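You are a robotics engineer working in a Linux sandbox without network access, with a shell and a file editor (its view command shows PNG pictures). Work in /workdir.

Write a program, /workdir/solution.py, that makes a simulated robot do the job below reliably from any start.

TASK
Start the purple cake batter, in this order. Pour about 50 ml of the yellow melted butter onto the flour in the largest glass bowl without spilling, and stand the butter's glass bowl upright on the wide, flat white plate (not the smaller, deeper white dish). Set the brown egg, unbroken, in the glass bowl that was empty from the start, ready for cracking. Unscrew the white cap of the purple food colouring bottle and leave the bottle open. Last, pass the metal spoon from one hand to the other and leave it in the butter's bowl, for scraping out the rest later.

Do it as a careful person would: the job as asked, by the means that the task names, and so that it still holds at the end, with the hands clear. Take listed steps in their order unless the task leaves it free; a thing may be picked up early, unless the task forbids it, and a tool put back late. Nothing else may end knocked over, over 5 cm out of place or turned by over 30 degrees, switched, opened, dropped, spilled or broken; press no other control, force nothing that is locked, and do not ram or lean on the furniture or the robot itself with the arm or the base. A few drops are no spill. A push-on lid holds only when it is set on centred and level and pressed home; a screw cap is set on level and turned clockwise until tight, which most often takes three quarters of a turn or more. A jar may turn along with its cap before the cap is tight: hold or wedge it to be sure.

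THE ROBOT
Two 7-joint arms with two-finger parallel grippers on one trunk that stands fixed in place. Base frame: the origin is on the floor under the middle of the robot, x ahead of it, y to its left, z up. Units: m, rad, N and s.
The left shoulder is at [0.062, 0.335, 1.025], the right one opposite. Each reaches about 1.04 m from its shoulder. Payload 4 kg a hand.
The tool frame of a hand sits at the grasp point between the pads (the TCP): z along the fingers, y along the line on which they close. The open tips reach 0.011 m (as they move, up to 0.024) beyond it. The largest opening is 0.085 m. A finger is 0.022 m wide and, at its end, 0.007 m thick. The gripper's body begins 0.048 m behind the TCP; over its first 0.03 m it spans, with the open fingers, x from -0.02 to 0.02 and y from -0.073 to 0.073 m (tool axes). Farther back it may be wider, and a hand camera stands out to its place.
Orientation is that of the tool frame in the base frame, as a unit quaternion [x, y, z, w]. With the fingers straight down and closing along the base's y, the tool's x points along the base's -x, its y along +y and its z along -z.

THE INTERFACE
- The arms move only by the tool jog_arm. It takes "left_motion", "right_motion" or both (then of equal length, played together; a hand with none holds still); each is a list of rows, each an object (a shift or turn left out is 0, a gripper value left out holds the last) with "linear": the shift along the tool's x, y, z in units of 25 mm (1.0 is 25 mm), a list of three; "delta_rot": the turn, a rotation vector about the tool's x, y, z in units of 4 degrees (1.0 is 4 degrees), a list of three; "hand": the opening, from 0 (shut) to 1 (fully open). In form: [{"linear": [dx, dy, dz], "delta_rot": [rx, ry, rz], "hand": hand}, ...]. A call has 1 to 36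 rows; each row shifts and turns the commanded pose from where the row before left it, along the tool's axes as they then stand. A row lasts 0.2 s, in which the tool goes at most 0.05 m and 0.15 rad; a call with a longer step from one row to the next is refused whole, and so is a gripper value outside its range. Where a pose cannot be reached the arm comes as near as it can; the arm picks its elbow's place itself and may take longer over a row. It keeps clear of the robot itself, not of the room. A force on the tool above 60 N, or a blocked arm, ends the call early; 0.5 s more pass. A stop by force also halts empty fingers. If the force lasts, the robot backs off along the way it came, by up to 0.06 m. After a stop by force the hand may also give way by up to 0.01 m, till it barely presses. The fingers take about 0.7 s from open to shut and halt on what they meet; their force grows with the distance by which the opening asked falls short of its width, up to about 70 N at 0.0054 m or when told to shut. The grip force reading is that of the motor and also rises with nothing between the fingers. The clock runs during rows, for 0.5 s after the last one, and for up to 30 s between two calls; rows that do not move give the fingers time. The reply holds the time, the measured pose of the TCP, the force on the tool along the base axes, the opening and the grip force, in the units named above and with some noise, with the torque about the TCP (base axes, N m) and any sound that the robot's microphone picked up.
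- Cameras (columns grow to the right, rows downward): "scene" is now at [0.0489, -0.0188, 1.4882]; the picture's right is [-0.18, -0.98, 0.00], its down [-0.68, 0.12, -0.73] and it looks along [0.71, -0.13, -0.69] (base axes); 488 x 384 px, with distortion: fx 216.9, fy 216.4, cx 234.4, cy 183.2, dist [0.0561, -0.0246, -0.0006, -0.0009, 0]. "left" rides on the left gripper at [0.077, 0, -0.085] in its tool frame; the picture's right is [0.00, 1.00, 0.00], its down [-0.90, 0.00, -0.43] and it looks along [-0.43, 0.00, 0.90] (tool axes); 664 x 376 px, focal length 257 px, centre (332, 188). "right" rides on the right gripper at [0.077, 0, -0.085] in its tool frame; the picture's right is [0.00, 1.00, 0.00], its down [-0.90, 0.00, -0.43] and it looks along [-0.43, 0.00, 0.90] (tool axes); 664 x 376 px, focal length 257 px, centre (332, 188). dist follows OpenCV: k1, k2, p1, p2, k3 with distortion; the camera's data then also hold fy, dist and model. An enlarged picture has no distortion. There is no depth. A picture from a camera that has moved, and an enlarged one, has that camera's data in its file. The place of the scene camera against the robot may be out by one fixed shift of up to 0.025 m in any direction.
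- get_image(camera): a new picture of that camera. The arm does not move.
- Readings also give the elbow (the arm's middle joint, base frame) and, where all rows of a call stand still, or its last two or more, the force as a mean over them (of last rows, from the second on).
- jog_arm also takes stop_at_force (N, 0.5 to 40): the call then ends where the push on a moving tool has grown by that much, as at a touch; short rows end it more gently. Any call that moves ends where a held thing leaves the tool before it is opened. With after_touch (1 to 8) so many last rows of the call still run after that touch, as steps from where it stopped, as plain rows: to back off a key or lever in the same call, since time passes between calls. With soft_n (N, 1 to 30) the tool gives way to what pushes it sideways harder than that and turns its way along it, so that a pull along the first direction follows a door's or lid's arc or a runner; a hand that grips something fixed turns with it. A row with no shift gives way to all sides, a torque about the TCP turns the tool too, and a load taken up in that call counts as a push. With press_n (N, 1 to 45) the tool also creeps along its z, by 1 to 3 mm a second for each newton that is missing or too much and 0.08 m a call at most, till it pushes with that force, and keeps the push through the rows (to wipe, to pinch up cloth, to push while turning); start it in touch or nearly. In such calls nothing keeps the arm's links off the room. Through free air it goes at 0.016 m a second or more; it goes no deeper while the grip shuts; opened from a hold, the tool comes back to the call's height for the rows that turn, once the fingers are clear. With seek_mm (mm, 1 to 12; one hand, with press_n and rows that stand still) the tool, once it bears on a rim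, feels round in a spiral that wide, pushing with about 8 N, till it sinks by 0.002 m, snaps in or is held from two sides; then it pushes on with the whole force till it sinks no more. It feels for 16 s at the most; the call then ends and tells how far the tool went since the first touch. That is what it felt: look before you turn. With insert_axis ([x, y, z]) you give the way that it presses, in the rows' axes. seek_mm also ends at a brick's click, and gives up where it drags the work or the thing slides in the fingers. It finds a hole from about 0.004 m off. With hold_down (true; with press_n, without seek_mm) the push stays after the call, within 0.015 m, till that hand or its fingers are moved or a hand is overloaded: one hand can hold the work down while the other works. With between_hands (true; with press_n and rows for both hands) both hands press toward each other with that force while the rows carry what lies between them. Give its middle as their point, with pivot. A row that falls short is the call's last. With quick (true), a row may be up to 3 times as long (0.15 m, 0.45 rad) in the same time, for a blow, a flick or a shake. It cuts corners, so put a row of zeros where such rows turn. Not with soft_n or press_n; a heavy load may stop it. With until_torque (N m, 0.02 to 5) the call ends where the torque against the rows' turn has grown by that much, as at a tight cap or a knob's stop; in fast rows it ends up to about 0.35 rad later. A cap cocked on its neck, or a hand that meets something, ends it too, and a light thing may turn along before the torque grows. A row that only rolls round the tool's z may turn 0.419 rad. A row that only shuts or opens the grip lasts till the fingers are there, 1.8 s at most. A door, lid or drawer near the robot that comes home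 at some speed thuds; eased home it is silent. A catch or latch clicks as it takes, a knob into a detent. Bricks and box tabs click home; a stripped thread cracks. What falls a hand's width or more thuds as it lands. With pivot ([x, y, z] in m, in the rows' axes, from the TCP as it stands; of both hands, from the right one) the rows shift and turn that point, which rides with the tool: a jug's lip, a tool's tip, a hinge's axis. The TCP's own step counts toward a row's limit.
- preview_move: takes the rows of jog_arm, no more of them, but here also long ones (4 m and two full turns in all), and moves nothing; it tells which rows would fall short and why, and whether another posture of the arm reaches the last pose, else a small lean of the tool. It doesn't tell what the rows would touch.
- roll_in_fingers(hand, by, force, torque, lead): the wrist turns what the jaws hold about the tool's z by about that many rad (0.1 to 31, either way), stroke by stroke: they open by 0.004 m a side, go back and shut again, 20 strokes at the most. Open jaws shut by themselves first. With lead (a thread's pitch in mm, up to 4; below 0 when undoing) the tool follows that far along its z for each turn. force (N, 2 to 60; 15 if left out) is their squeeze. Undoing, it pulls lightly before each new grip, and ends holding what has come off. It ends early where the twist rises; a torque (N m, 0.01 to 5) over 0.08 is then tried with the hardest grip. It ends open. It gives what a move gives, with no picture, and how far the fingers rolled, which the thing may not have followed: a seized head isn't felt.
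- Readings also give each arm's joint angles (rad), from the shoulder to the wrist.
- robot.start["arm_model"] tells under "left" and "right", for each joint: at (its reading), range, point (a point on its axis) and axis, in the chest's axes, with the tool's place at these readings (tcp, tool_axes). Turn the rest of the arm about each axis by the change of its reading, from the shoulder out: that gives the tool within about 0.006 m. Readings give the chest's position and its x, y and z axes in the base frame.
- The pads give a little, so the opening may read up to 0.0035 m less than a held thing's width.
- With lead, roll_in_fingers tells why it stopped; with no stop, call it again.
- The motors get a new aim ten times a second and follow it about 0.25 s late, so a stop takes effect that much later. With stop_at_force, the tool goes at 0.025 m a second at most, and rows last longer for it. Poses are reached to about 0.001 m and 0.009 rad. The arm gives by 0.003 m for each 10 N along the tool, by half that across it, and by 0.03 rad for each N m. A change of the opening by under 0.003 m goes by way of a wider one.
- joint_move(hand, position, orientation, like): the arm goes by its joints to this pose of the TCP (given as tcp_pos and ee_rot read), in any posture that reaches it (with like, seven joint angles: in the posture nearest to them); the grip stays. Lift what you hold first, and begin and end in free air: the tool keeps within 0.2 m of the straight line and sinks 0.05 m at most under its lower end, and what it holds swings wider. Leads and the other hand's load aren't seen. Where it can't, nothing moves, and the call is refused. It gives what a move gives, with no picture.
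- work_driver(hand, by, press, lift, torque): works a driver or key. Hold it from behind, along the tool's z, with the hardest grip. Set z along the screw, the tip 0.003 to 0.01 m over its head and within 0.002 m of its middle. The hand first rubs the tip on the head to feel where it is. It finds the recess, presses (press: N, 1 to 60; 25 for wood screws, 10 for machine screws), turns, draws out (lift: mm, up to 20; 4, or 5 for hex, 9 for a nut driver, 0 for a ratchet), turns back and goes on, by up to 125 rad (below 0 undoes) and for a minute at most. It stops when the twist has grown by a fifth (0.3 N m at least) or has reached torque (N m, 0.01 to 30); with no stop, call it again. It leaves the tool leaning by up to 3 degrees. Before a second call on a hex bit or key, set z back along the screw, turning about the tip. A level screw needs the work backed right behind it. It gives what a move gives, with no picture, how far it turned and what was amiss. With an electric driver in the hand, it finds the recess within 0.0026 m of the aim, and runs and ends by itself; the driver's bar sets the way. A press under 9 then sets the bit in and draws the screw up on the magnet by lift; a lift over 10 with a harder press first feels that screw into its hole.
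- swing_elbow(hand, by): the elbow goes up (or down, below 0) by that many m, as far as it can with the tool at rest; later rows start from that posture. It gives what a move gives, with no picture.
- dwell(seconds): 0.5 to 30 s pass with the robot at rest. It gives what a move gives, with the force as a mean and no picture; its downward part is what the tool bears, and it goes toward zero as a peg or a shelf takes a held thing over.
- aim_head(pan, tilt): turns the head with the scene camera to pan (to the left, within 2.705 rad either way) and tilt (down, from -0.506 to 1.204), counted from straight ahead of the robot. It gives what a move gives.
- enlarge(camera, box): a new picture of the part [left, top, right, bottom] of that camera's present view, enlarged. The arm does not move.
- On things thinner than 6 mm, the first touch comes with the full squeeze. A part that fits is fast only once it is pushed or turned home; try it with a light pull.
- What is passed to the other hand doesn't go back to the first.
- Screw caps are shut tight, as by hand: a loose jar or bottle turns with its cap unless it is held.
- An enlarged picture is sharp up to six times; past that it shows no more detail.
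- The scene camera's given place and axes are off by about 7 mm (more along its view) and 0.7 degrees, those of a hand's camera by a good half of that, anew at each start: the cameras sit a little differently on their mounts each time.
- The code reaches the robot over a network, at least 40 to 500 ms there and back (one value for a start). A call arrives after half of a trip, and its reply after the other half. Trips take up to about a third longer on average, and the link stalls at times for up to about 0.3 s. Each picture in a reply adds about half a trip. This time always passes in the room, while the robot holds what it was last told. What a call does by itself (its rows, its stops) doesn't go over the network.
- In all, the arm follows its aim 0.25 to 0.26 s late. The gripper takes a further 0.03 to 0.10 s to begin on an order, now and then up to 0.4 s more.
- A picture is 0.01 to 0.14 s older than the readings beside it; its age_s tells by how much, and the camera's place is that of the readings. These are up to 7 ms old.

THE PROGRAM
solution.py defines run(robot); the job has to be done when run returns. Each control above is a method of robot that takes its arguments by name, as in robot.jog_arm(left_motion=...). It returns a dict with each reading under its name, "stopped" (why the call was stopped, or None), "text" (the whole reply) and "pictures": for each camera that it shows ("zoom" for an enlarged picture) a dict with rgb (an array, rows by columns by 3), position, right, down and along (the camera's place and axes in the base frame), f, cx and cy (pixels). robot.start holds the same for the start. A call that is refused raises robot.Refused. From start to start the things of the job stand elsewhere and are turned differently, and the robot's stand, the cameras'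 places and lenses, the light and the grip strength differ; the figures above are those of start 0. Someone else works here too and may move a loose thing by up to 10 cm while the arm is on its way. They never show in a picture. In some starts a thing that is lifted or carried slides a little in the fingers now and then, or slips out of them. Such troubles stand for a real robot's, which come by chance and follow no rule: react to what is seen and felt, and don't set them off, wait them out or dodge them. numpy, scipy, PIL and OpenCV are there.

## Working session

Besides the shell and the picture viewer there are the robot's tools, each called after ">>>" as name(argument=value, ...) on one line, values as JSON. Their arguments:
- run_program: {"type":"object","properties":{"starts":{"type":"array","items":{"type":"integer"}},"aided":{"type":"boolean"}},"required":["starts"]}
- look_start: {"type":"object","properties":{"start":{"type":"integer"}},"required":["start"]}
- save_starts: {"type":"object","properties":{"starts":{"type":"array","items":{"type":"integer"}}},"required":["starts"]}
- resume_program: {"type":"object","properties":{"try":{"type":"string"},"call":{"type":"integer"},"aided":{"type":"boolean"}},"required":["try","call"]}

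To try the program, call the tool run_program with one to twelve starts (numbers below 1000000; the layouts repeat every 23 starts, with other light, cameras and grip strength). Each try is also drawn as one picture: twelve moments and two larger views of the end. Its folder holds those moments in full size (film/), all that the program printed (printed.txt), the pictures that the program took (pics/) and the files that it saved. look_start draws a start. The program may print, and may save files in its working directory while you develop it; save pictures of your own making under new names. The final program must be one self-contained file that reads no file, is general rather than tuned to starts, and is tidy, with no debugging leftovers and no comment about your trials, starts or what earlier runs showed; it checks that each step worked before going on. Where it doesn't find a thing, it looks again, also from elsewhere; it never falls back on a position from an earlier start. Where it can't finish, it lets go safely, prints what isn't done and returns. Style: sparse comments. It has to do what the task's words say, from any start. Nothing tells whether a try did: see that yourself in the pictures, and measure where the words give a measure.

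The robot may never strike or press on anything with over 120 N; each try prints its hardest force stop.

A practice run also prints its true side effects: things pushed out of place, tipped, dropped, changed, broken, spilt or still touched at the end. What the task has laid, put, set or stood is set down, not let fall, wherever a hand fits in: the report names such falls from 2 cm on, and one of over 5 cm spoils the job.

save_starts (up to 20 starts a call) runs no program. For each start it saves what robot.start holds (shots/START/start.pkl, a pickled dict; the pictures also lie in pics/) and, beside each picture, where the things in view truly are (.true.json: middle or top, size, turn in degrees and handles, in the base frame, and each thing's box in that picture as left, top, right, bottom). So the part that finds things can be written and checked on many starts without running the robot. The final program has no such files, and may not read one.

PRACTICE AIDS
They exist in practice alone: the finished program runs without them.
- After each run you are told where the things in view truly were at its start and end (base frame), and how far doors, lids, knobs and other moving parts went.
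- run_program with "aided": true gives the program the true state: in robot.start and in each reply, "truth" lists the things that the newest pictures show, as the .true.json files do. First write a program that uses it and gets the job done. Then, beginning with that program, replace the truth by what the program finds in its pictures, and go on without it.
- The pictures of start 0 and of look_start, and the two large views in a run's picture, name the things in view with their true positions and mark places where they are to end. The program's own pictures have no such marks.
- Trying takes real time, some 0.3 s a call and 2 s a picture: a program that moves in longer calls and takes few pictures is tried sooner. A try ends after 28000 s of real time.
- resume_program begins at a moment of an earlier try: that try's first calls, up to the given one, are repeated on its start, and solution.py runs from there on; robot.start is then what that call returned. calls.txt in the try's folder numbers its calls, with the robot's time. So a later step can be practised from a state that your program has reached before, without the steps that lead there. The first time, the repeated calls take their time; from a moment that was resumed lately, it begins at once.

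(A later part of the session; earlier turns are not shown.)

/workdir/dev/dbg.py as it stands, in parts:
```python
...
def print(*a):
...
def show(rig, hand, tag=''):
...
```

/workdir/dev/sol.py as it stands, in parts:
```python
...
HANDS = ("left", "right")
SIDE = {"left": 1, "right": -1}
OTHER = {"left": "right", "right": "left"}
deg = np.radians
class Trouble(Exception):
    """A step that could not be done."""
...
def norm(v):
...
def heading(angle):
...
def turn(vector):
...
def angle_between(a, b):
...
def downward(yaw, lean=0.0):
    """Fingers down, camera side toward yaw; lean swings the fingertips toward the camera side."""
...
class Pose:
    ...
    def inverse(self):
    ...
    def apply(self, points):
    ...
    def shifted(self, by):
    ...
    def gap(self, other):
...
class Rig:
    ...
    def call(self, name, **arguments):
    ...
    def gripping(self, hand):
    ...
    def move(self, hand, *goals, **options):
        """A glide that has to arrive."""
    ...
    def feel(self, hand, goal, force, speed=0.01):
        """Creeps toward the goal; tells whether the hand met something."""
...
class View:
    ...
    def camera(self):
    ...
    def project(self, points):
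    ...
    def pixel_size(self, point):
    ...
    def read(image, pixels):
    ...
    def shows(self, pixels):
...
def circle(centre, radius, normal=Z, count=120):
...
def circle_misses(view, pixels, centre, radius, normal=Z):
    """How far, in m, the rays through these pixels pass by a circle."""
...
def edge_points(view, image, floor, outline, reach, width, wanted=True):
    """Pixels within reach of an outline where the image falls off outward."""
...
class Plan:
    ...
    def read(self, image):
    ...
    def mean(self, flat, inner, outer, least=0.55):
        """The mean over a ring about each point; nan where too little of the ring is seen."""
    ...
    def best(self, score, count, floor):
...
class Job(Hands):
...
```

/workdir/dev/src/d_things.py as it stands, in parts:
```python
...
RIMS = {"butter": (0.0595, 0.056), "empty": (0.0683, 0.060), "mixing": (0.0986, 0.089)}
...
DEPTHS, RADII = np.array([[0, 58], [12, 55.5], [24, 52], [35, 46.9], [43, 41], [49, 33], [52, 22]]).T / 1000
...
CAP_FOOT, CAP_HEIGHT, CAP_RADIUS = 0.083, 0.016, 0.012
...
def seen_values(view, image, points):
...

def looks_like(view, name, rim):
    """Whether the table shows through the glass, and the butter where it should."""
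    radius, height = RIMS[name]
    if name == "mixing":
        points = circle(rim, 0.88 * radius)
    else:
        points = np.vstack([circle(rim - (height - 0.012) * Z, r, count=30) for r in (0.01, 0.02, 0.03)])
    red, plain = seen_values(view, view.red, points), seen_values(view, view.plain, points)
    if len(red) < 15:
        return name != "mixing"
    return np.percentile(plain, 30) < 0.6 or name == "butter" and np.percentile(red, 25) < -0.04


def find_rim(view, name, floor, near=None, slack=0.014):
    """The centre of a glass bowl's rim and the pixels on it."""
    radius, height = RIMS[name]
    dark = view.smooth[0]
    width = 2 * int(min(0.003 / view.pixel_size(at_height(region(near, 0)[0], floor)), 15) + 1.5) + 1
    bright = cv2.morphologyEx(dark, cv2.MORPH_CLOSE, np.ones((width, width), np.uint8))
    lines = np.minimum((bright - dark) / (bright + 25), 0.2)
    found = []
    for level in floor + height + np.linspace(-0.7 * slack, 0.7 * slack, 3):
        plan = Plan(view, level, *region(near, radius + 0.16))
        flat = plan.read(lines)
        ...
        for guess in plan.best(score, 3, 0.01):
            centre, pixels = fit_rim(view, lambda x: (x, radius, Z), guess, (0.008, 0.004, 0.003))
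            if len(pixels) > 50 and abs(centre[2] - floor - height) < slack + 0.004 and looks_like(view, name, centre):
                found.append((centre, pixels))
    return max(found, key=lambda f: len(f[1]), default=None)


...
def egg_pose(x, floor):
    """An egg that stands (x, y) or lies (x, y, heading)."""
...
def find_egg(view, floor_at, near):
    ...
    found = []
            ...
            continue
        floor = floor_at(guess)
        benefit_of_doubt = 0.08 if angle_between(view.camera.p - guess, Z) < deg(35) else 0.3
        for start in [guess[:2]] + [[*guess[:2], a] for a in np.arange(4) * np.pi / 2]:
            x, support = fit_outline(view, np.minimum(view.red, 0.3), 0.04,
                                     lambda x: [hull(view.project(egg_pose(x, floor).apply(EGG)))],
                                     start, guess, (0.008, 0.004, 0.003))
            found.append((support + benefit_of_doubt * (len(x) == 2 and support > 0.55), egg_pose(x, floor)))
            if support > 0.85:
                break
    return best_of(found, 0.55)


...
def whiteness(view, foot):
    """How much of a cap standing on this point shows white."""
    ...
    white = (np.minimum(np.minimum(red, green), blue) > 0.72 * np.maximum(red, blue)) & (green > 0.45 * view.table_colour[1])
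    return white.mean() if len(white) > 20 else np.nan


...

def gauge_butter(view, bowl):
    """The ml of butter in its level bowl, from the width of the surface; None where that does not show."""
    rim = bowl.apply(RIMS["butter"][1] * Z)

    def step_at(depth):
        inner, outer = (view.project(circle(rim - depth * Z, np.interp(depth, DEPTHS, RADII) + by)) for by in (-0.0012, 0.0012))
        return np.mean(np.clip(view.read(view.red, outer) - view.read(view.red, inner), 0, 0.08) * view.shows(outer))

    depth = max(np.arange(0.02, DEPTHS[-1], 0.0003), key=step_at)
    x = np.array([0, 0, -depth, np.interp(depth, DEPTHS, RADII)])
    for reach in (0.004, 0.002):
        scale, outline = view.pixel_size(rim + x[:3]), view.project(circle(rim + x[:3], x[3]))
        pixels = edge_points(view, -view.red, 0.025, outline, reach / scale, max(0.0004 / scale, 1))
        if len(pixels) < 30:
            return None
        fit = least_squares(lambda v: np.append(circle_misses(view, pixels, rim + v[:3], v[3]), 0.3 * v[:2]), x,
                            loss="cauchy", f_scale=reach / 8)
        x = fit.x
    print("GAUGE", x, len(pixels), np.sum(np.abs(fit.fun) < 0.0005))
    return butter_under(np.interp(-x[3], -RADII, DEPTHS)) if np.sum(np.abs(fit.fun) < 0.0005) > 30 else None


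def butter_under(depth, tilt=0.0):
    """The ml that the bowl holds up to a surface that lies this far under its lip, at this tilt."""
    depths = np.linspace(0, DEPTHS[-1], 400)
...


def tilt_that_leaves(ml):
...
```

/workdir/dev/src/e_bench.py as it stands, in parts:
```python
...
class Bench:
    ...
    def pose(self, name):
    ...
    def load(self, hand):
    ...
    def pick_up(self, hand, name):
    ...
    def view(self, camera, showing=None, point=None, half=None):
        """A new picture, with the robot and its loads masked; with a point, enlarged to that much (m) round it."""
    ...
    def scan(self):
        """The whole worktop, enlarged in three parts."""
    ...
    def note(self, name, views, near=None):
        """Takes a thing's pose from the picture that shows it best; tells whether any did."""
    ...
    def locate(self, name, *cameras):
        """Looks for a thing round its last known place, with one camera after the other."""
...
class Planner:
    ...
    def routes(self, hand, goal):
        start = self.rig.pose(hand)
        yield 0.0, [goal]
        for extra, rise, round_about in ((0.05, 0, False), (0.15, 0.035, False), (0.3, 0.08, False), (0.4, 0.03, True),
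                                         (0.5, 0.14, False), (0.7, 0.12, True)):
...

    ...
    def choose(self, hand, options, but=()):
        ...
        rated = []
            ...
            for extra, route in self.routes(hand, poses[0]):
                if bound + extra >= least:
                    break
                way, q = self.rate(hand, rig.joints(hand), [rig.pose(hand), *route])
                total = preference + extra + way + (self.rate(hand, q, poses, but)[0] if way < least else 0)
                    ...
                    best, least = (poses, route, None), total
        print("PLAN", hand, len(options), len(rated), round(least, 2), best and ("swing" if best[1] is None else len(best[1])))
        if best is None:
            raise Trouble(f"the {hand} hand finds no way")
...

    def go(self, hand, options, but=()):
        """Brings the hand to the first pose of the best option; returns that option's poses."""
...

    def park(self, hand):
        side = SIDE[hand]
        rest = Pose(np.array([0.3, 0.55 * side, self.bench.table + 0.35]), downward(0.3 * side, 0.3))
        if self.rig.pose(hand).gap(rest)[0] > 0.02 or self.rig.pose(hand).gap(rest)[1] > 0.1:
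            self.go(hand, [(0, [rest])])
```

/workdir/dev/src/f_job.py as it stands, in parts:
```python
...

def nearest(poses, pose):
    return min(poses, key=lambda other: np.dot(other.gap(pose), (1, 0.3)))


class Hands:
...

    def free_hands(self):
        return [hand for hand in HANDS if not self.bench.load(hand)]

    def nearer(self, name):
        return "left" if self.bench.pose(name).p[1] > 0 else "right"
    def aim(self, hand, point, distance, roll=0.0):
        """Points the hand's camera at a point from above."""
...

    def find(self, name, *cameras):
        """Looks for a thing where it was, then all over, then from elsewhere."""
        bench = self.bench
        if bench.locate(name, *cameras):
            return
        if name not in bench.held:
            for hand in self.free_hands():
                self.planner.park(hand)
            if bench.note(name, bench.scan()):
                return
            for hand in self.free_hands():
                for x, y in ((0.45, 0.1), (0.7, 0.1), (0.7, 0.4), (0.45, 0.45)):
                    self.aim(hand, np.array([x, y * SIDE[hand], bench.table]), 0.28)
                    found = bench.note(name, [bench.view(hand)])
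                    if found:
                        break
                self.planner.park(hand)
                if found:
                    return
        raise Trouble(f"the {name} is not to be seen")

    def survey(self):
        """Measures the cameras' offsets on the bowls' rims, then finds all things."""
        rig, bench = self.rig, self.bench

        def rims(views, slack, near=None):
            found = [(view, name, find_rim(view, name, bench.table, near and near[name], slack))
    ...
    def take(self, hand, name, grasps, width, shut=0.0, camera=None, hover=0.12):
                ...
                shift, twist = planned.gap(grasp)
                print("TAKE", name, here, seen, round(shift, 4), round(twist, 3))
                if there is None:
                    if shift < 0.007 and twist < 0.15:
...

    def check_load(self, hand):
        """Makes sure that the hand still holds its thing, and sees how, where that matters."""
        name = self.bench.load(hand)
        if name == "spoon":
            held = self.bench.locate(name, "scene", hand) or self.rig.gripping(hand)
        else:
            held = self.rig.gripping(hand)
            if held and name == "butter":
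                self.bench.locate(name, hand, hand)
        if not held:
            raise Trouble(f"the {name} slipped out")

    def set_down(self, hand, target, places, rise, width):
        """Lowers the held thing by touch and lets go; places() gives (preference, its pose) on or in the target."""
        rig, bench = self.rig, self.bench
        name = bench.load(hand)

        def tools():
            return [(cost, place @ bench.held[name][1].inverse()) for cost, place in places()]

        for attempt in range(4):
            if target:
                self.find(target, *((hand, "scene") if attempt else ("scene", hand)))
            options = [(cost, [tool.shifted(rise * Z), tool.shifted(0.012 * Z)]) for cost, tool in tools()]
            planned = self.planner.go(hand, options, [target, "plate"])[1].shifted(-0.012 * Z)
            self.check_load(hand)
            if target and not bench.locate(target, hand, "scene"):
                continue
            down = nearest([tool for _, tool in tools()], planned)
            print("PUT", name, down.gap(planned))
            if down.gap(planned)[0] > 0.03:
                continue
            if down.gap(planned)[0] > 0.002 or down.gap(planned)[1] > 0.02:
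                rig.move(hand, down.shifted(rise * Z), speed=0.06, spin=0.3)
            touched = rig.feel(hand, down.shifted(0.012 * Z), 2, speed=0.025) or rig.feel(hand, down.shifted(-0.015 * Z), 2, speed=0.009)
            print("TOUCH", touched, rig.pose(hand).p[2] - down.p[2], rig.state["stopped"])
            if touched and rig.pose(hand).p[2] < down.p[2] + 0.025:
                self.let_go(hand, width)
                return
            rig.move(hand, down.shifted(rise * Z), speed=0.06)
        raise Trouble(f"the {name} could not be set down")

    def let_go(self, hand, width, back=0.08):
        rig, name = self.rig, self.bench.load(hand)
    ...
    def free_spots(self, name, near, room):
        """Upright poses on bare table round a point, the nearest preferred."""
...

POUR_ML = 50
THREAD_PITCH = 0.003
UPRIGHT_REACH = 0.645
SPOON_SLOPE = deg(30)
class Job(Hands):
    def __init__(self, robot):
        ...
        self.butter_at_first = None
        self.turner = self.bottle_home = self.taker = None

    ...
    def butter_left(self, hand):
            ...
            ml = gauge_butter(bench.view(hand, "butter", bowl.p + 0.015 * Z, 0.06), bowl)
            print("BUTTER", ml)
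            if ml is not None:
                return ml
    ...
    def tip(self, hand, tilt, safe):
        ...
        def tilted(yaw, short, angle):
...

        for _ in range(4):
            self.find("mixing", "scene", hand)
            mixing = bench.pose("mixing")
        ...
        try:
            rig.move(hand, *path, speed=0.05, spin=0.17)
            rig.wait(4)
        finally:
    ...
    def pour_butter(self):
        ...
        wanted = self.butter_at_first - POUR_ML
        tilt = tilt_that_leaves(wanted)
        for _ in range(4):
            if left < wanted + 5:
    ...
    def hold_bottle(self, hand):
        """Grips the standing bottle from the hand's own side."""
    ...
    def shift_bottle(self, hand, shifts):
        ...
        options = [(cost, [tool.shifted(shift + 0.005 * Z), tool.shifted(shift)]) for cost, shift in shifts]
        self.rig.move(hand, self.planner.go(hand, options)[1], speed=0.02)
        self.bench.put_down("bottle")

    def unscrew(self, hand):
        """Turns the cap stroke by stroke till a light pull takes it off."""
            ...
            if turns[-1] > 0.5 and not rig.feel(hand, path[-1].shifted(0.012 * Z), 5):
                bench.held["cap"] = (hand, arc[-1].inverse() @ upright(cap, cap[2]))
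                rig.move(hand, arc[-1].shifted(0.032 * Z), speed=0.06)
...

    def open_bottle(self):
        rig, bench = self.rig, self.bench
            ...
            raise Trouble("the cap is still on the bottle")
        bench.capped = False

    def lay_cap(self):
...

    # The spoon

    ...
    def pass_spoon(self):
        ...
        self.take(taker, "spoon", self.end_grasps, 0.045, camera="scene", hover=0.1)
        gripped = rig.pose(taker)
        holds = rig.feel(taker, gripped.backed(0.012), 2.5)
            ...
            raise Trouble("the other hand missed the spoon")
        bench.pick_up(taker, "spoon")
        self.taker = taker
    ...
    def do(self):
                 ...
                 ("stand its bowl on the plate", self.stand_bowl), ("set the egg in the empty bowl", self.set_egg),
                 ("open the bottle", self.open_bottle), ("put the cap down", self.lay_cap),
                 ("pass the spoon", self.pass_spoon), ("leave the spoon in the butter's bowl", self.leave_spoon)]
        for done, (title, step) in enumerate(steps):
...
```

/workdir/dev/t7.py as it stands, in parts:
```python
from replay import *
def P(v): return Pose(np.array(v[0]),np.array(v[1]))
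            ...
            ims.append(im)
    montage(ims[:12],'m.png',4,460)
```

View /workdir/dev/m1.png

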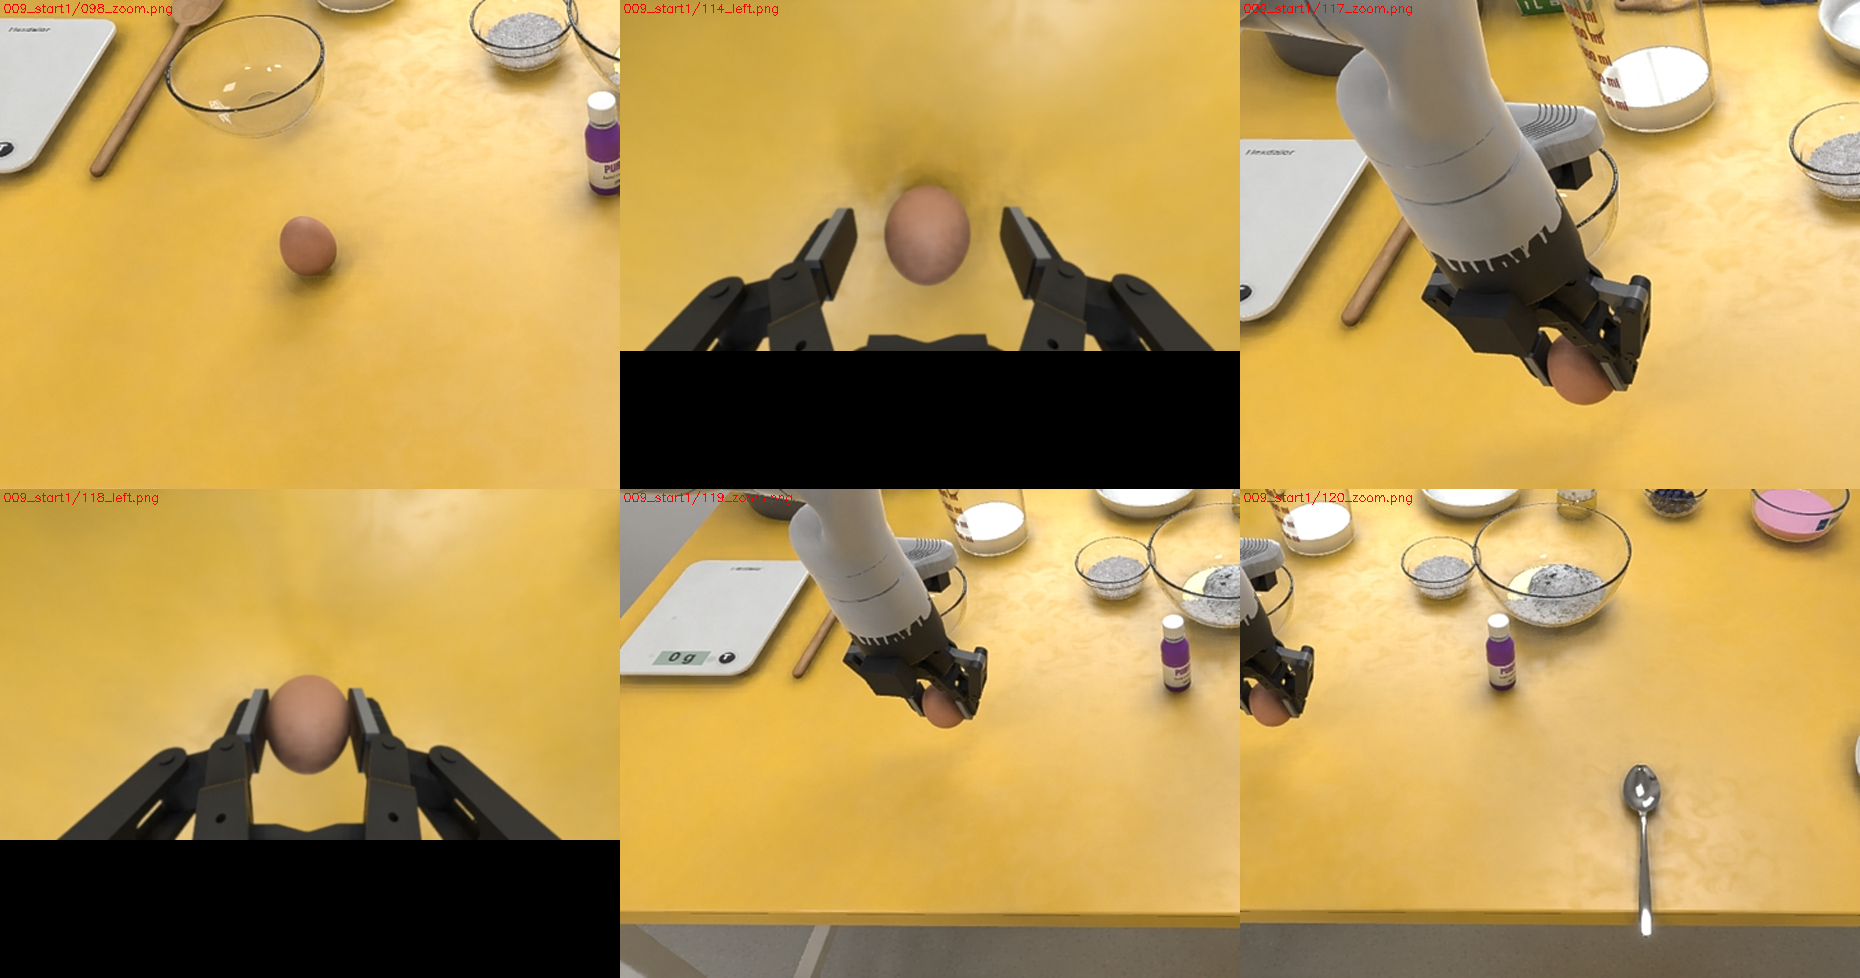

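```bash
cd /workdir/dev; sed -i 's/^from replay import \*/from replay import *\nimport sys/' t7.py; sed -i "s#montage(ims\[:12\],'m.png',4,460)#montage(ims[:10]+['../runs/009_start2/pics/198_zoom.png','../runs/009_start2/pics/199_right.png'],'m.png',4,420)#" t7.py; python3 t7.py 009_start0 009_start1 009_start2 009_start3
```

```text
start0/pics/052_zoom.png tilt 1.7 2 x [ 0.7  0.4 35.7] r 46.4 57 70 ml 76.4 cam [ 28. -90. 143.]
start0/pics/069_zoom.png tilt 1.3 0 x [-0.8 -0.4 37.5] r 45.0 63 71 ml 65.3 cam [-15. -93. 145.]
start0/pics/086_zoom.png tilt 0.7 0 x [ 0.2 -0.3 40.8] r 42.6 56 72 ml 45.6 cam [ 65. -68. 147.]
start0/pics/103_zoom.png tilt 0.4 0 x [ 0.7 -0.1 43.8] r 39.9 65 74 ml 29.4 cam [ 41. -84. 151.]
start0/pics/119_zoom.png tilt 0.3 0 x [ 0.5  0.4 45.6] r 37.6 59 75 ml 20.8 cam [ 64. -68. 152.]
start1/pics/052_zoom.png tilt 1.7 1 x [-0.1 -0.3 35.3] r 46.7 58 73 ml 79.9 cam [ 30. -82. 132.]
start1/pics/068_zoom.png tilt 0.2 0 x [ 0.5  0.4 41.5] r 42.1 55 74 ml 41.2 cam [ 68. -54. 138.]
start1/pics/083_zoom.png tilt 0.2 0 x [ 0.4  0.5 43.3] r 40.7 55 76 ml 32.1 cam [ 68. -54. 140.]
start2/pics/053_zoom.png tilt 1.6 2 x [-0.1  0.2 35.1] r 46.8 51 69 ml 80.8 cam [ 36. -82. 145.]
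start2/pics/068_zoom.png tilt 0.4 0 x [ 2.1  0.9 42.1] r 41.7 51 71 ml 38.3 cam [ 37. -83. 152.]
start3/pics/053_zoom.png tilt 1.2 2 x [ 0.6 -0.1 35.4] r 46.6 50 70 ml 79.0 cam [ 42. -77. 141.]
start3/pics/068_zoom.png tilt 0.3 1 x [ 1.   1.7 41.7] r 41.9 47 73 ml 39.8 cam [ 67. -61. 144.]
```

View /workdir/dev/m.png

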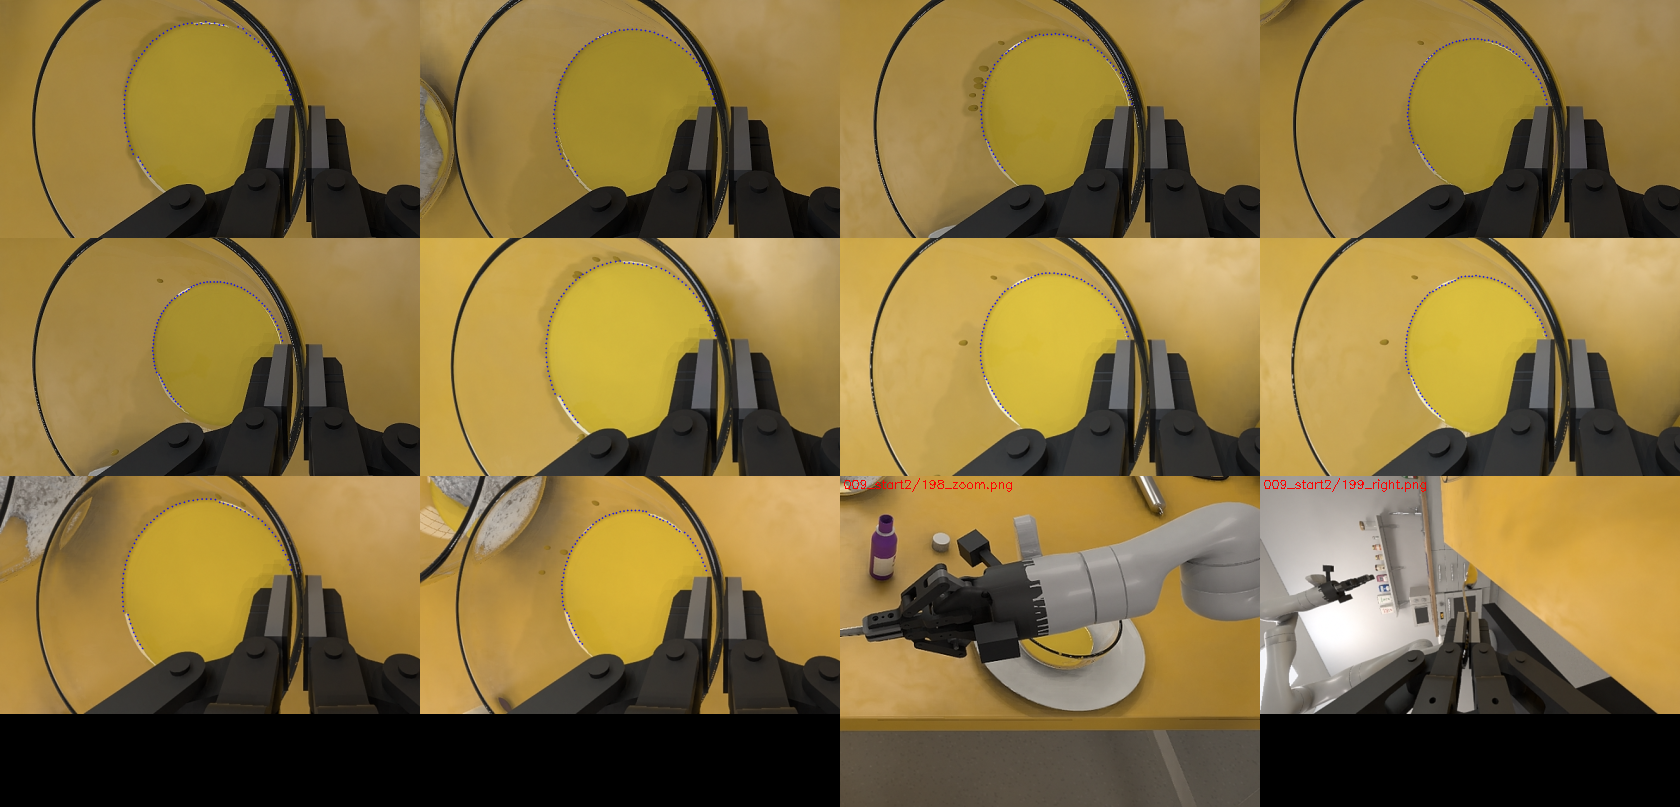

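```bash
cd /workdir/dev; cp -r src src_v1; python3 - <<'EOF'
import re
def sub(f,a,b):
    s=open('src/'+f).read(); assert s.count(a)==1,(f,a,s.count(a)); open('src/'+f,'w').write(s.replace(a,b))
def between(f,a,b,new):
    s=open('src/'+f).read(); i=s.index(a); j=s.index(b,i); open('src/'+f,'w').write(s[:i]+new+s[j:])

# things
between('d_things.py','def looks_like','def find_rim','''def looks_like(view, name, rim, expected):
    """Whether the table shows through the glass, and the butter where it should."""
    radius, height = RIMS[name]
    if name == "mixing":
        points = circle(rim, 0.88 * radius)
    else:
        points = np.vstack([circle(rim - (height - 0.012) * Z, r, count=30) for r in (0.01, 0.02, 0.03)])
    red, plain = seen_values(view, view.red, points), seen_values(view, view.plain, points)
    if len(red) < 15:
        return expected and name != "mixing"
    return np.percentile(plain, 30) < 0.6 or name == "butter" and np.percentile(red, 25) < -0.04


''')
sub('d_things.py','''            if len(pixels) > 50 and abs(centre[2] - floor - height) < slack + 0.004 and looks_like(view, name, centre):
''','''            level_fits = abs(centre[2] - floor - height) < slack + 0.004
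            if len(pixels) > 50 and level_fits and looks_like(view, name, centre, near is not None):
''')
sub('d_things.py','''        benefit_of_doubt = 0.08 if angle_between(view.camera.p - guess, Z) < deg(35) else 0.3
        for start in [guess[:2]] + [[*guess[:2], a] for a in np.arange(4) * np.pi / 2]:
''','''        stood = near is None or near[2] > floor + 0.024
        doubt = 0.08 if angle_between(view.camera.p - guess, Z) < deg(24) else 0.3
        for start in [guess[:2]] + [[*guess[:2], a] for a in np.arange(4) * np.pi / 2]:
''')
sub('d_things.py','''            found.append((support + benefit_of_doubt * (len(x) == 2 and support > 0.55), egg_pose(x, floor)))
            if support > 0.85:
''','''            as_before = (len(x) == 2) == stood
            found.append((support + doubt * (as_before and support > 0.55), egg_pose(x, floor)))
            if as_before and support > 0.85:
''')
between('d_things.py','def gauge_butter','def butter_under','''def gauge_butter(view, bowl):
    """The ml of butter in its level bowl, from the width of the surface; None where that does not show."""
    rim = bowl.apply(RIMS["butter"][1] * Z)

    def surface(x, wider=0.0):
        return rim + x * [1, 1, -1], np.interp(x[2], DEPTHS, RADII) + wider

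    def contrast(x):
        inner, outer = (view.project(circle(*surface(x, wider))) for wider in (-0.0012, 0.0012))
        return np.mean(np.clip(view.read(view.red, outer) - view.read(view.red, inner), 0, 0.08) * view.shows(outer))

    x = max(np.outer(np.arange(0.02, DEPTHS[-1], 0.0003), Z), key=contrast)
    scale = view.pixel_size(surface(x)[0])
    for reach in (0.004, 0.002):
        outline = view.project(circle(*surface(x)))
        pixels = edge_points(view, -view.red, 0.025, outline, reach / scale, max(0.0004 / scale, 1))
        if len(pixels) < 30:
            return None
        fit = least_squares(lambda v: circle_misses(view, pixels, *surface(v)), x, loss="cauchy", f_scale=reach / 8)
        x = fit.x
    return butter_under(x[2]) if np.sum(np.abs(fit.fun) < 0.0005) > 30 else None


''')

# planner
sub('e_bench.py','''        yield 0.0, [goal]
''','''        yield (0.5 if start.p[2] < min(goal.p[2], self.bench.table + 0.16) - 0.01 else 0.0), [goal]
''')
sub('e_bench.py','''                if bound + extra >= least:
                    break
''','''                if bound + extra >= least:
                    continue
''')
sub('e_bench.py','''        print("PLAN", hand, len(options), len(rated), round(least, 2), best and ("swing" if best[1] is None else len(best[1])))
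''','''        print("PLAN", hand, len(options), len(rated), round(least, 2), best and ("swing" if best[1] is None else len(best[1])))  # DEBUG
''')
s=open('src/e_bench.py').read(); i=s.index('    def park(self, hand):')
open('src/e_bench.py','w').write(s[:i]+'''    def park(self, hand):
        """Takes the hand out of the scene camera's view of the things; a load keeps its tilt."""
        side, tool, table = SIDE[hand], self.rig.pose(hand), self.bench.table
        if self.bench.load(hand):
            rests = [(abs(swing), Pose(np.array([0.42, 0.55 * side, table + 0.2]), turn(swing * Z) @ tool.R))
                     for swing in (0, -0.6, 0.6, -1.2, 1.2)]
        else:
            rests = [(0, Pose(np.array([0.3, 0.55 * side, table + 0.35]), downward(0.3 * side, 0.3)))]
        shift, twist = tool.gap(rests[0][1])
        if shift > 0.02 or twist > 0.1:
            self.go(hand, [(cost, [rest]) for cost, rest in rests])
''')

# handling
between('f_job.py','    def free_hands','    def nearer','')
between('f_job.py','    def find(self','    def survey','''    def find(self, name, *cameras):
        """Looks for a thing where it was, then with the arms out of the way, then from elsewhere."""
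        bench = self.bench
        if bench.locate(name, *cameras):
            return
        if name not in bench.held:
            for hand in HANDS:
                self.planner.park(hand)
            if bench.locate(name, "scene") or bench.note(name, bench.scan()):
                return
            if any(self.search(hand, name) for hand in HANDS if not bench.load(hand)):
                return
        raise Trouble(f"the {name} is not to be seen")

    def search(self, hand, name):
        """Looks over the hand's half of the table with its camera."""
        bench = self.bench
        for x, y in ((0.45, 0.1), (0.7, 0.1), (0.7, 0.4), (0.45, 0.45)):
            self.aim(hand, np.array([x, y * SIDE[hand], bench.table]), 0.28)
            found = bench.note(name, [bench.view(hand)])
            if found:
                break
        self.planner.park(hand)
        return found

''')
between('f_job.py','    def check_load','    def let_go','''    def check_load(self, hand):
        """Makes sure that the hand still holds its thing, and sees how, where that matters."""
        name = self.bench.load(hand)
        if not self.rig.gripping(hand):
            raise Trouble(f"the {name} slipped out")
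        self.bench.locate(name, *{"butter": (hand, hand), "spoon": ("scene", hand)}.get(name, ()))

    def bring_over(self, hand, target, options, cameras):
        """Carries the load to the best of options(), following the target when it is moved; returns that option."""
        bench = self.bench
        bench.locate(target, "scene")
        for attempt in range(4):
            before = bench.pose(target)
            chosen = self.planner.go(hand, options(), [target, "plate"])
            self.check_load(hand)
            seen = bench.locate(target, *cameras)
            if (seen or attempt > 1) and before.gap(bench.pose(target))[0] < 0.025:
                return chosen
            if not seen:
                self.find(target)
        raise Trouble(f"the {target} does not stay in its place")

    def set_down(self, hand, target, places, rise, width):
        """Lowers the held thing by touch and lets go; places() gives (preference, its pose) on or in the target."""
        rig, bench = self.rig, self.bench
        name = bench.load(hand)

        def options():
            tools = [(cost, place @ bench.held[name][1].inverse()) for cost, place in places()]
            return [(cost, [tool.shifted(rise * Z), tool.shifted(0.012 * Z)]) for cost, tool in tools]

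        for _ in range(3):
            if target:
                self.bring_over(hand, target, options, (hand, "scene"))
            else:
                self.planner.go(hand, options())
                self.check_load(hand)
            above = nearest([poses[0] for _, poses in options()], rig.pose(hand))
            shift, twist = above.gap(rig.pose(hand))
            print("PUT", name, shift, twist)  # DEBUG
            if shift > 0.03:
                continue
            if shift > 0.002 or twist > 0.02:
                rig.move(hand, above, speed=0.06, spin=0.3)
            down = above.shifted(-rise * Z)
            touched = (rig.feel(hand, down.shifted(0.012 * Z), 2, speed=0.025)
                       or rig.feel(hand, down.shifted(-0.03 * Z), 2, speed=0.009))
            print("TOUCH", touched, rig.pose(hand).p[2] - down.p[2], rig.state["stopped"])  # DEBUG
            if not rig.gripping(hand):
                raise Trouble(f"the {name} slipped out")
            if touched and rig.pose(hand).p[2] < down.p[2] + 0.025:
                self.let_go(hand, width)
                return
            rig.move(hand, above, speed=0.06)
        raise Trouble(f"the {name} could not be set down")

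''')
sub('f_job.py','round(twist, 3))\n','round(twist, 3))  # DEBUG\n')
sub('f_job.py','print("BUTTER", ml)\n','print("BUTTER", ml)  # DEBUG\n')
between('f_job.py','''        for _ in range(4):
            self.find("mixing", "scene", hand)''','        try:\n            rig.move(hand, *path','''        def options():
            away = rig.away(hand, bench.pose("mixing").p)
            for swing, short in itertools.product(np.arange(-0.9, 1, 0.3), (0, 0.015, 0.03)):
                cost = 0.4 * abs(swing + 0.2 * SIDE[hand]) + 25 * short
                yield cost, [tilted(away + swing, short, angle) for angle in np.linspace(safe, tilt, 6)]

        planned = self.bring_over(hand, "mixing", options, ("scene", hand))
        path = min((poses for _, poses in options()), key=lambda poses: difference(poses[-1], planned[-1]))
''')
sub('f_job.py','''def nearest(poses, pose):
    return min(poses, key=lambda other: np.dot(other.gap(pose), (1, 0.3)))
''','''def difference(a, b):
    return np.dot(a.gap(b), (1, 0.3))


def nearest(poses, pose):
    return min(poses, key=lambda other: difference(other, pose))
''')
sub('f_job.py','POUR_ML = 50\n','POUR_ML = 50\nHEAD_TILT = deg(3)\n')
sub('f_job.py','        tilt = tilt_that_leaves(wanted)\n','        tilt = tilt_that_leaves(wanted) + HEAD_TILT\n')
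sub('f_job.py','''        self.rig.move(hand, self.planner.go(hand, options)[1], speed=0.02)
''','''        self.rig.move(hand, self.planner.go(hand, options)[1], speed=0.02)
        self.check_load(hand)
''')
between('f_job.py','    def open_bottle','    # The spoon','''    def lay_cap(self, hand):
        cap = self.bench.pose("cap")
        places = [(cost + 0.3 * abs(swing), Pose(spot, turn(swing * Z) @ cap.R))
                  for cost, spot in self.free_spots("cap", self.bottle_home, 0.05) for swing in (0, -0.9, 0.9, -1.7)]
        self.set_down(hand, None, lambda: places, 0.04, 0.045)

    def bottle_is_open(self):
        bench = self.bench
        self.find("bottle", "scene")
        neck = bench.pose("bottle").p + CAP_FOOT * Z
        bench.capped = not whiteness(bench.view("scene", point=neck, half=0.08), neck) < 0.4
        return not bench.capped

    def open_bottle(self):
        rig, bench = self.rig, self.bench
        if "cap" in bench.held:
            self.lay_cap(bench.held["cap"][0])
        for hand in HANDS:
            self.planner.park(hand)
        if self.bottle_home is None or not self.bottle_is_open():
            self.find("bottle", "scene")
            turner = self.nearer("bottle")
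            holder = OTHER[turner]
            self.hold_bottle(holder)
            bottle = bench.pose("bottle").p
            self.bottle_home = bottle if self.bottle_home is None else self.bottle_home
            beyond = norm((bottle - rig.chain[turner].shoulder)[:2]) - UPRIGHT_REACH
            if beyond > 0:
                away = rig.away(turner, bottle)
                self.shift_bottle(holder, [(abs(a), -(beyond + 0.015) / np.cos(a) * heading(away + a))
                                           for a in (0, -0.4, 0.4, -0.8, 0.8)])
            self.unscrew(turner)
            self.lay_cap(turner)
            self.planner.park(turner)
            way_back = self.bottle_home - bench.pose("bottle").p
            if 0.025 < norm(way_back) < 0.12:
                self.shift_bottle(holder, [(0, way_back)])
            self.let_go(holder, 0.07)
            self.planner.park(holder)
            if not self.bottle_is_open():
                raise Trouble("the cap is still on the bottle")

''')
sub('f_job.py','''                bench.held["cap"] = (hand,''','''                bench.capped = False
                bench.held["cap"] = (hand,''')
sub('f_job.py','self.turner = self.bottle_home = self.taker = None','self.bottle_home = self.taker = None')
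between('f_job.py','        gripped = rig.pose(taker)','        bench.pick_up(taker','''        if not rig.gripping(taker):
            raise Trouble("the other hand missed the spoon")
''')
sub('f_job.py','''("open the bottle", self.open_bottle), ("put the cap down", self.lay_cap),
                 ("pass the spoon", self.pass_spoon), ("leave''','''("open the bottle", self.open_bottle), ("pass the spoon", self.pass_spoon),
                 ("leave''')
sub('d_things.py','return white.mean() if len(white) > 20 else np.nan','return white.mean() if len(white) > 20 else np.nan')
EOF
cat build.py; cat mock.py | head -120
```

```text
import sys,glob
parts=sorted(glob.glob('/workdir/dev/src/*.py'))
exp=sys.argv[1] if len(sys.argv)>1 else None
s=''.join(open(p).read() for p in parts)
if exp: s+='\n\n'+open('/workdir/dev/dbg.py').read()+'\n\n'+open(exp).read()
open('/workdir/solution.py','w').write(s)
open('/workdir/dev/sol.py','w').write(''.join(open(p).read() for p in parts))
compile(s,'solution.py','exec')
print('built',len(s.splitlines()),'lines')
# kinematic stand-in: checks the job's logic and the planner, with true poses instead of pictures
import sys,time,json,pickle,builtins
import sol
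from sol import *
from replay import N
np.set_printoptions(precision=3,suppress=True,linewidth=200)
def layout(i):
    d={}
    for c in ['scene','left','right']:
        for t in json.load(open(f'/workdir/shots/{i}/pics/000_{c}.true.json'))['things']: d[t['name']]=t
    at={n:upright(d[N[n]]['centre'],0.85) for n in ('butter','empty','mixing','plate','bottle')}
    at['egg']=egg_pose(d['egg']['centre'][:2],0.85); at['spoon']=upright(d['spoon']['centre'],0.85,deg(d['spoon']['yaw']))
    return at
class Robot:
    class Refused(Exception): pass
    def __init__(s,i):
        s.start=pickle.load(open(f'/workdir/shots/{i}/start.pkl','rb')); s.st={k:v for k,v in s.start.items() if k!='pictures'}
        r=Rig(s); s.chain=r.chain; s.q={h:r.joints(h) for h in HANDS}; s.P={h:r.pose(h) for h in HANDS}; s.t=0; s.swings=0; s.pics=0
    def reply(s,stopped=None):
        for h in HANDS:
            s.st[h+'_tcp_pos']=s.P[h].p; s.st[h+'_ee_rot']=Rotation.from_matrix(s.P[h].R).as_quat(); s.st[h+'_joint angles']=s.q[h]
        s.st['stopped']=stopped; s.st['time_s']=s.t; return dict(s.st)
    def jog_arm(s,stop_at_force=None,**m):
        (k,rows),=m.items(); h=k.split('_')[0]; assert 1<=len(rows)<=36
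        s.t+=0.7
        for r in rows:
            s.t+=0.2
            if 'hand' in r:
                w=r['hand']*0.085; s.t+=0.6; holds=w==0 or abs(w-0.04)<1e-6
                s.st[h+'_opening']=({0:s.width}.get(w,0.0415) if holds else w); s.st[h+'_grip_force']=30 if holds else 0; continue
            d=Pose(np.array(r['linear'])*0.025,turn(np.array(r['delta_rot'])*deg(4))); assert norm(d.p)<=0.05 and norm(turn_of(d.R))<=0.15
            q=s.chain[h].solve(s.P[h]@d,s.q[h])
            if q is None: return s.reply()
            s.q[h]=q; s.P[h]=s.P[h]@d
        return s.reply('touch' if stop_at_force in (2.5,) else None)
    def joint_move(s,hand,position,orientation,like):
        g=Pose(np.array(position),Rotation.from_quat(orientation).as_matrix()); qs=s.chain[hand].postures(g)
        if not qs: raise s.Refused('no way')
        s.q[hand]=min(qs,key=lambda q:norm(q-like)); s.P[hand]=g; s.t+=8; s.swings+=1; return s.reply()
    def dwell(s,seconds): s.t+=seconds; return s.reply()
    def aim_head(s,**k): return s.reply()
def trial(i,seed=None,verbose=False):
    log=[]
    sol.print=lambda *a: (log.append(' '.join(map(str,a))), verbose and builtins.print(*a))
    robot=Robot(i); at=layout(i); job=Job(robot); b=job.bench; rig=job.rig
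    if seed is not None:
        rng=np.random.default_rng(seed)
        for n in rng.permutation(list(at)):
            for _ in range(50):
                p=at[n].shifted(rng.uniform(0,0.1 if n not in('mixing',) else 0.07)*heading(rng.uniform(0,6.3)))
                if n=='spoon': p=p.turned(rng.uniform(0,6.3)*Z)
                if p.p[0]>(0.4 if n=='plate' else 0.34) and all(clearance(p.place(SOLIDS[n]),o.place(SOLIDS[m]))>0.025 for m,o in at.items() if m!=n): at[n]=p;break
    def survey():
        for h in HANDS: job.planner.park(h)
        for h in HANDS:
            for d,roll in ((0.3,0),(0.15,1.3),(0.19,-1.3)): job.aim(h,at_height(at['empty' if h=='left' else 'butter'].p,0.91),d,roll)
            job.planner.park(h)
        b.at=dict(at); b.clutter,b.edge=pickle.load(open('/workdir/dev/clutter1.pkl','rb')); b.edge=np.array([[0.3,-0.8],[1.1,-0.8],[1.1,0.8],[0.3,0.8]])
    job.survey=survey
    def locate(name,*c):
        robot.pics+=1; robot.width={'butter':0.0047,'bottle':0.032,'spoon':0.006}.get(name,0.02); return True
    b.locate=locate; b.view=lambda *a,**k:None
    ml=[80,32]; sol.gauge_butter=lambda v,bowl: ml.pop(0) if len(ml)>1 else ml[0]
    sol.whiteness=lambda *a:0; sol.match_spoon=lambda *a:True
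    feel=rig.feel
    def feel2(hand,goal,force,speed=0.01):
        if force==2 and speed<0.02: feel(hand,goal.shifted(0.015*Z),force,speed); return True
        if force==5: robot.width=0.0235
        return feel(hand,goal,force,speed)
    rig.feel=feel2
    t=time.time(); job.do()
    plans=[l.split() for l in log if l.startswith('PLAN')]
    builtins.print(i,seed,f'sim {robot.t:.0f} cpu {time.time()-t:.0f} swings {robot.swings} looks {robot.pics}',' '.join(p[1][0]+p[4]+('S' if p[5]=='swing' else '') for p in plans[10:]),[l for l in log if l.startswith(('Try','Not','The'))],flush=True)
if __name__=='__main__':
    for a in sys.argv[1:]:
        v=a.endswith('v'); a=a.rstrip('v').split(':'); trial(int(a[0]),int(a[1]) if len(a)>1 else None,v)
```

```bash
cd /workdir/dev; cat > build.py <<'EOF'
import sys,glob
parts=sorted(glob.glob('/workdir/dev/src/*.py'))
exp=sys.argv[1] if len(sys.argv)>1 else None
full=''.join(open(p).read() for p in parts)
open('/workdir/dev/sol.py','w').write(full)
if exp: s=full+'\n\n'+open('/workdir/dev/dbg.py').read()+'\n\n'+open(exp).read()
else: s=''.join(l for l in full.splitlines(True) if not l.rstrip().endswith('# DEBUG'))
open('/workdir/solution.py','w').write(s)
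compile(s,'solution.py','exec')
print('built',len(s.splitlines()),'lines')
EOF
grep -n "print(" src/*.py | cut -c1-140; grep -n "bring_over\|def search\|HEAD_TILT\|bottle_is_open" src/f_job.py
sed -i 's/feel(hand,goal.shifted(0.015\*Z),force,speed)/feel(hand,goal.shifted(0.03*Z),force,speed)/' mock.py
cat > e6.py <<'EOF'
_left=Job.butter_left
def _weighed(self,hand):
    ml=_left(self,hand)
    T={t['name']:t for t in self.rig.robot.start['truth']}
    if WEIGH(T): print('WEIGHT',ml,[self.rig.call('dwell',seconds=30)[hand+'_mean force'][2] for _ in range(3)])
    return ml
Job.butter_left=_weighed
WEIGH=lambda T: T['egg']['centre'][0] in (0.562,0.551)
EOF
python3 build.py e6.py; (python3 mock.py 0 1 2 3 4 5 > m1.txt &  python3 mock.py 6 7 8 9 10 11 > m2.txt; wait); cat m1.txt m2.txt | cut -c1-260
```

```text
src/e_bench.py:214:        print("PLAN", hand, len(options), len(rated), round(least, 2), best and ("swing" if best[1] is None else len(best
src/f_job.py:108:                print("TAKE", name, here, seen, round(shift, 4), round(twist, 3))  # DEBUG
src/f_job.py:171:            print("PUT", name, shift, twist)  # DEBUG
src/f_job.py:179:            print("TOUCH", touched, rig.pose(hand).p[2] - down.p[2], rig.state["stopped"])  # DEBUG
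src/f_job.py:265:            print("BUTTER", ml)  # DEBUG
src/f_job.py:562:                print(f"The {hand} hand could not be cleared: {trouble}")
src/f_job.py:576:                    print(f"Trying to {title}: {trouble}")
src/f_job.py:580:                print("Not done:", "; ".join(title for title, _ in steps[done:]))
src/f_job.py:582:        print("All done.")
44:    def search(self, hand, name):
139:    def bring_over(self, hand, target, options, cameras):
165:                self.bring_over(hand, target, options, (hand, "scene"))
211:HEAD_TILT = deg(3)
288:        planned = self.bring_over(hand, "mixing", options, ("scene", hand))
304:        tilt = tilt_that_leaves(wanted) + HEAD_TILT
432:    def bottle_is_open(self):
445:        if self.bottle_home is None or not self.bottle_is_open():
465:            if not self.bottle_is_open():
built 1791 lines
0 None sim 243 cpu 7 swings 2 looks 42 r0.11 r0.63 r0.3 r0.0 r0.05 l0.0 l0.06 l0.5 r0.56 l-1.44 l4.32 l0.5 r0.4 l0.0 l0.69 r0.0 l0.0 r0.19 r0.5 []
1 None sim 247 cpu 8 swings 2 looks 43 r0.0 r0.59 r0.31 r0.0 r0.05 l0.0 l0.06 l0.5 r2.72 r0.0 l-2.44 l4.76 l0.5 r1.3 l0.0 l0.69 r0.0 l0.0 r0.19 r0.5 []
2 None sim 254 cpu 6 swings 3 looks 42 r0.0 r0.43 r0.24 r0.0 r0.05 l0.0 l0.06 l0.5 l0.33 r-3.07 r8.27 r2.5S l0.05 l0.0 l1.04 r0.0 l0.0 r0.19 r0.5 []
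3 None sim 241 cpu 6 swings 0 looks 42 r0.0 r0.42 r0.25 r0.0 r0.05 l0.17 l0.3 l0.5 r0.55 l-3.04 l4.45 l0.5 r0.15 l0.0 l0.69 r0.0 l0.0 r0.19 r0.68 []
4 None sim 236 cpu 8 swings 1 looks 42 r0.0 r0.11 r0.5 r0.13 r0.5 l0.0 l0.06 l0.5 l2.16 r-2.6 r4.78 r0.5 l0.3 l0.63 l0.69 r0.0 l0.0 r0.19 r0.06 []
5 None sim 269 cpu 9 swings 5 looks 42 r0.0 r0.49 r0.29 r0.27 r0.05 l0.0 l0.06 l0.5 l0.87 r-1.06 r6.4 r2.23 l0.05 l0.0 l1.04 r2.5S l2.5S r0.56 r2.5S []
6 None sim 245 cpu 5 swings 3 looks 42 r0.0 r0.38 r0.24 r0.0 r0.5 l0.0 l0.06 l0.33 l1.84 r-1.72 r5.18 r2.5S l0.13 l1.42 l1.09 r0.0 l0.0 r0.51 r0.5 []
7 None sim 247 cpu 6 swings 1 looks 42 r0.0 r0.47 r0.25 r0.0 r0.05 l0.0 l0.06 l0.5 r2.02 l-0.75 l4.67 l0.5 r0.1 l0.0 l0.69 r0.0 l0.0 r0.19 r0.5 []
8 None sim 234 cpu 6 swings 0 looks 42 r0.0 r0.4 r0.25 r0.0 r0.33 l0.03 l0.06 l0.5 l1.49 r-2.56 r4.76 r0.5 l0.05 l0.0 l0.79 r0.0 l0.0 r0.19 r0.22 []
9 None sim 251 cpu 7 swings 0 looks 44 r0.0 r0.31 r0.29 r0.0 r0.05 l0.14 l0.15 l0.5 r2.15 r1.63 l-2.51 l4.86 l0.5 r1.29 r0.23 l0.0 l1.11 r0.0 l1.2 r0.33 r0.57 []
10 None sim 240 cpu 5 swings 1 looks 42 r0.0 r0.44 r0.62 r0.0 r0.05 l0.0 l0.06 l0.5 l0.91 r-2.32 r5.4 r0.89 l0.4 l0.63 l0.69 r0.0 l0.05 r0.32 r0.3 []
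11 None sim 240 cpu 6 swings 1 looks 42 r0.0 r0.51 r0.27 r0.0 r0.05 l0.0 l0.06 l0.5 l0.56 r-2.78 r4.9 r0.5 l0.05 l0.0 l1.04 r0.0 l0.0 r0.19 r0.5 []
```

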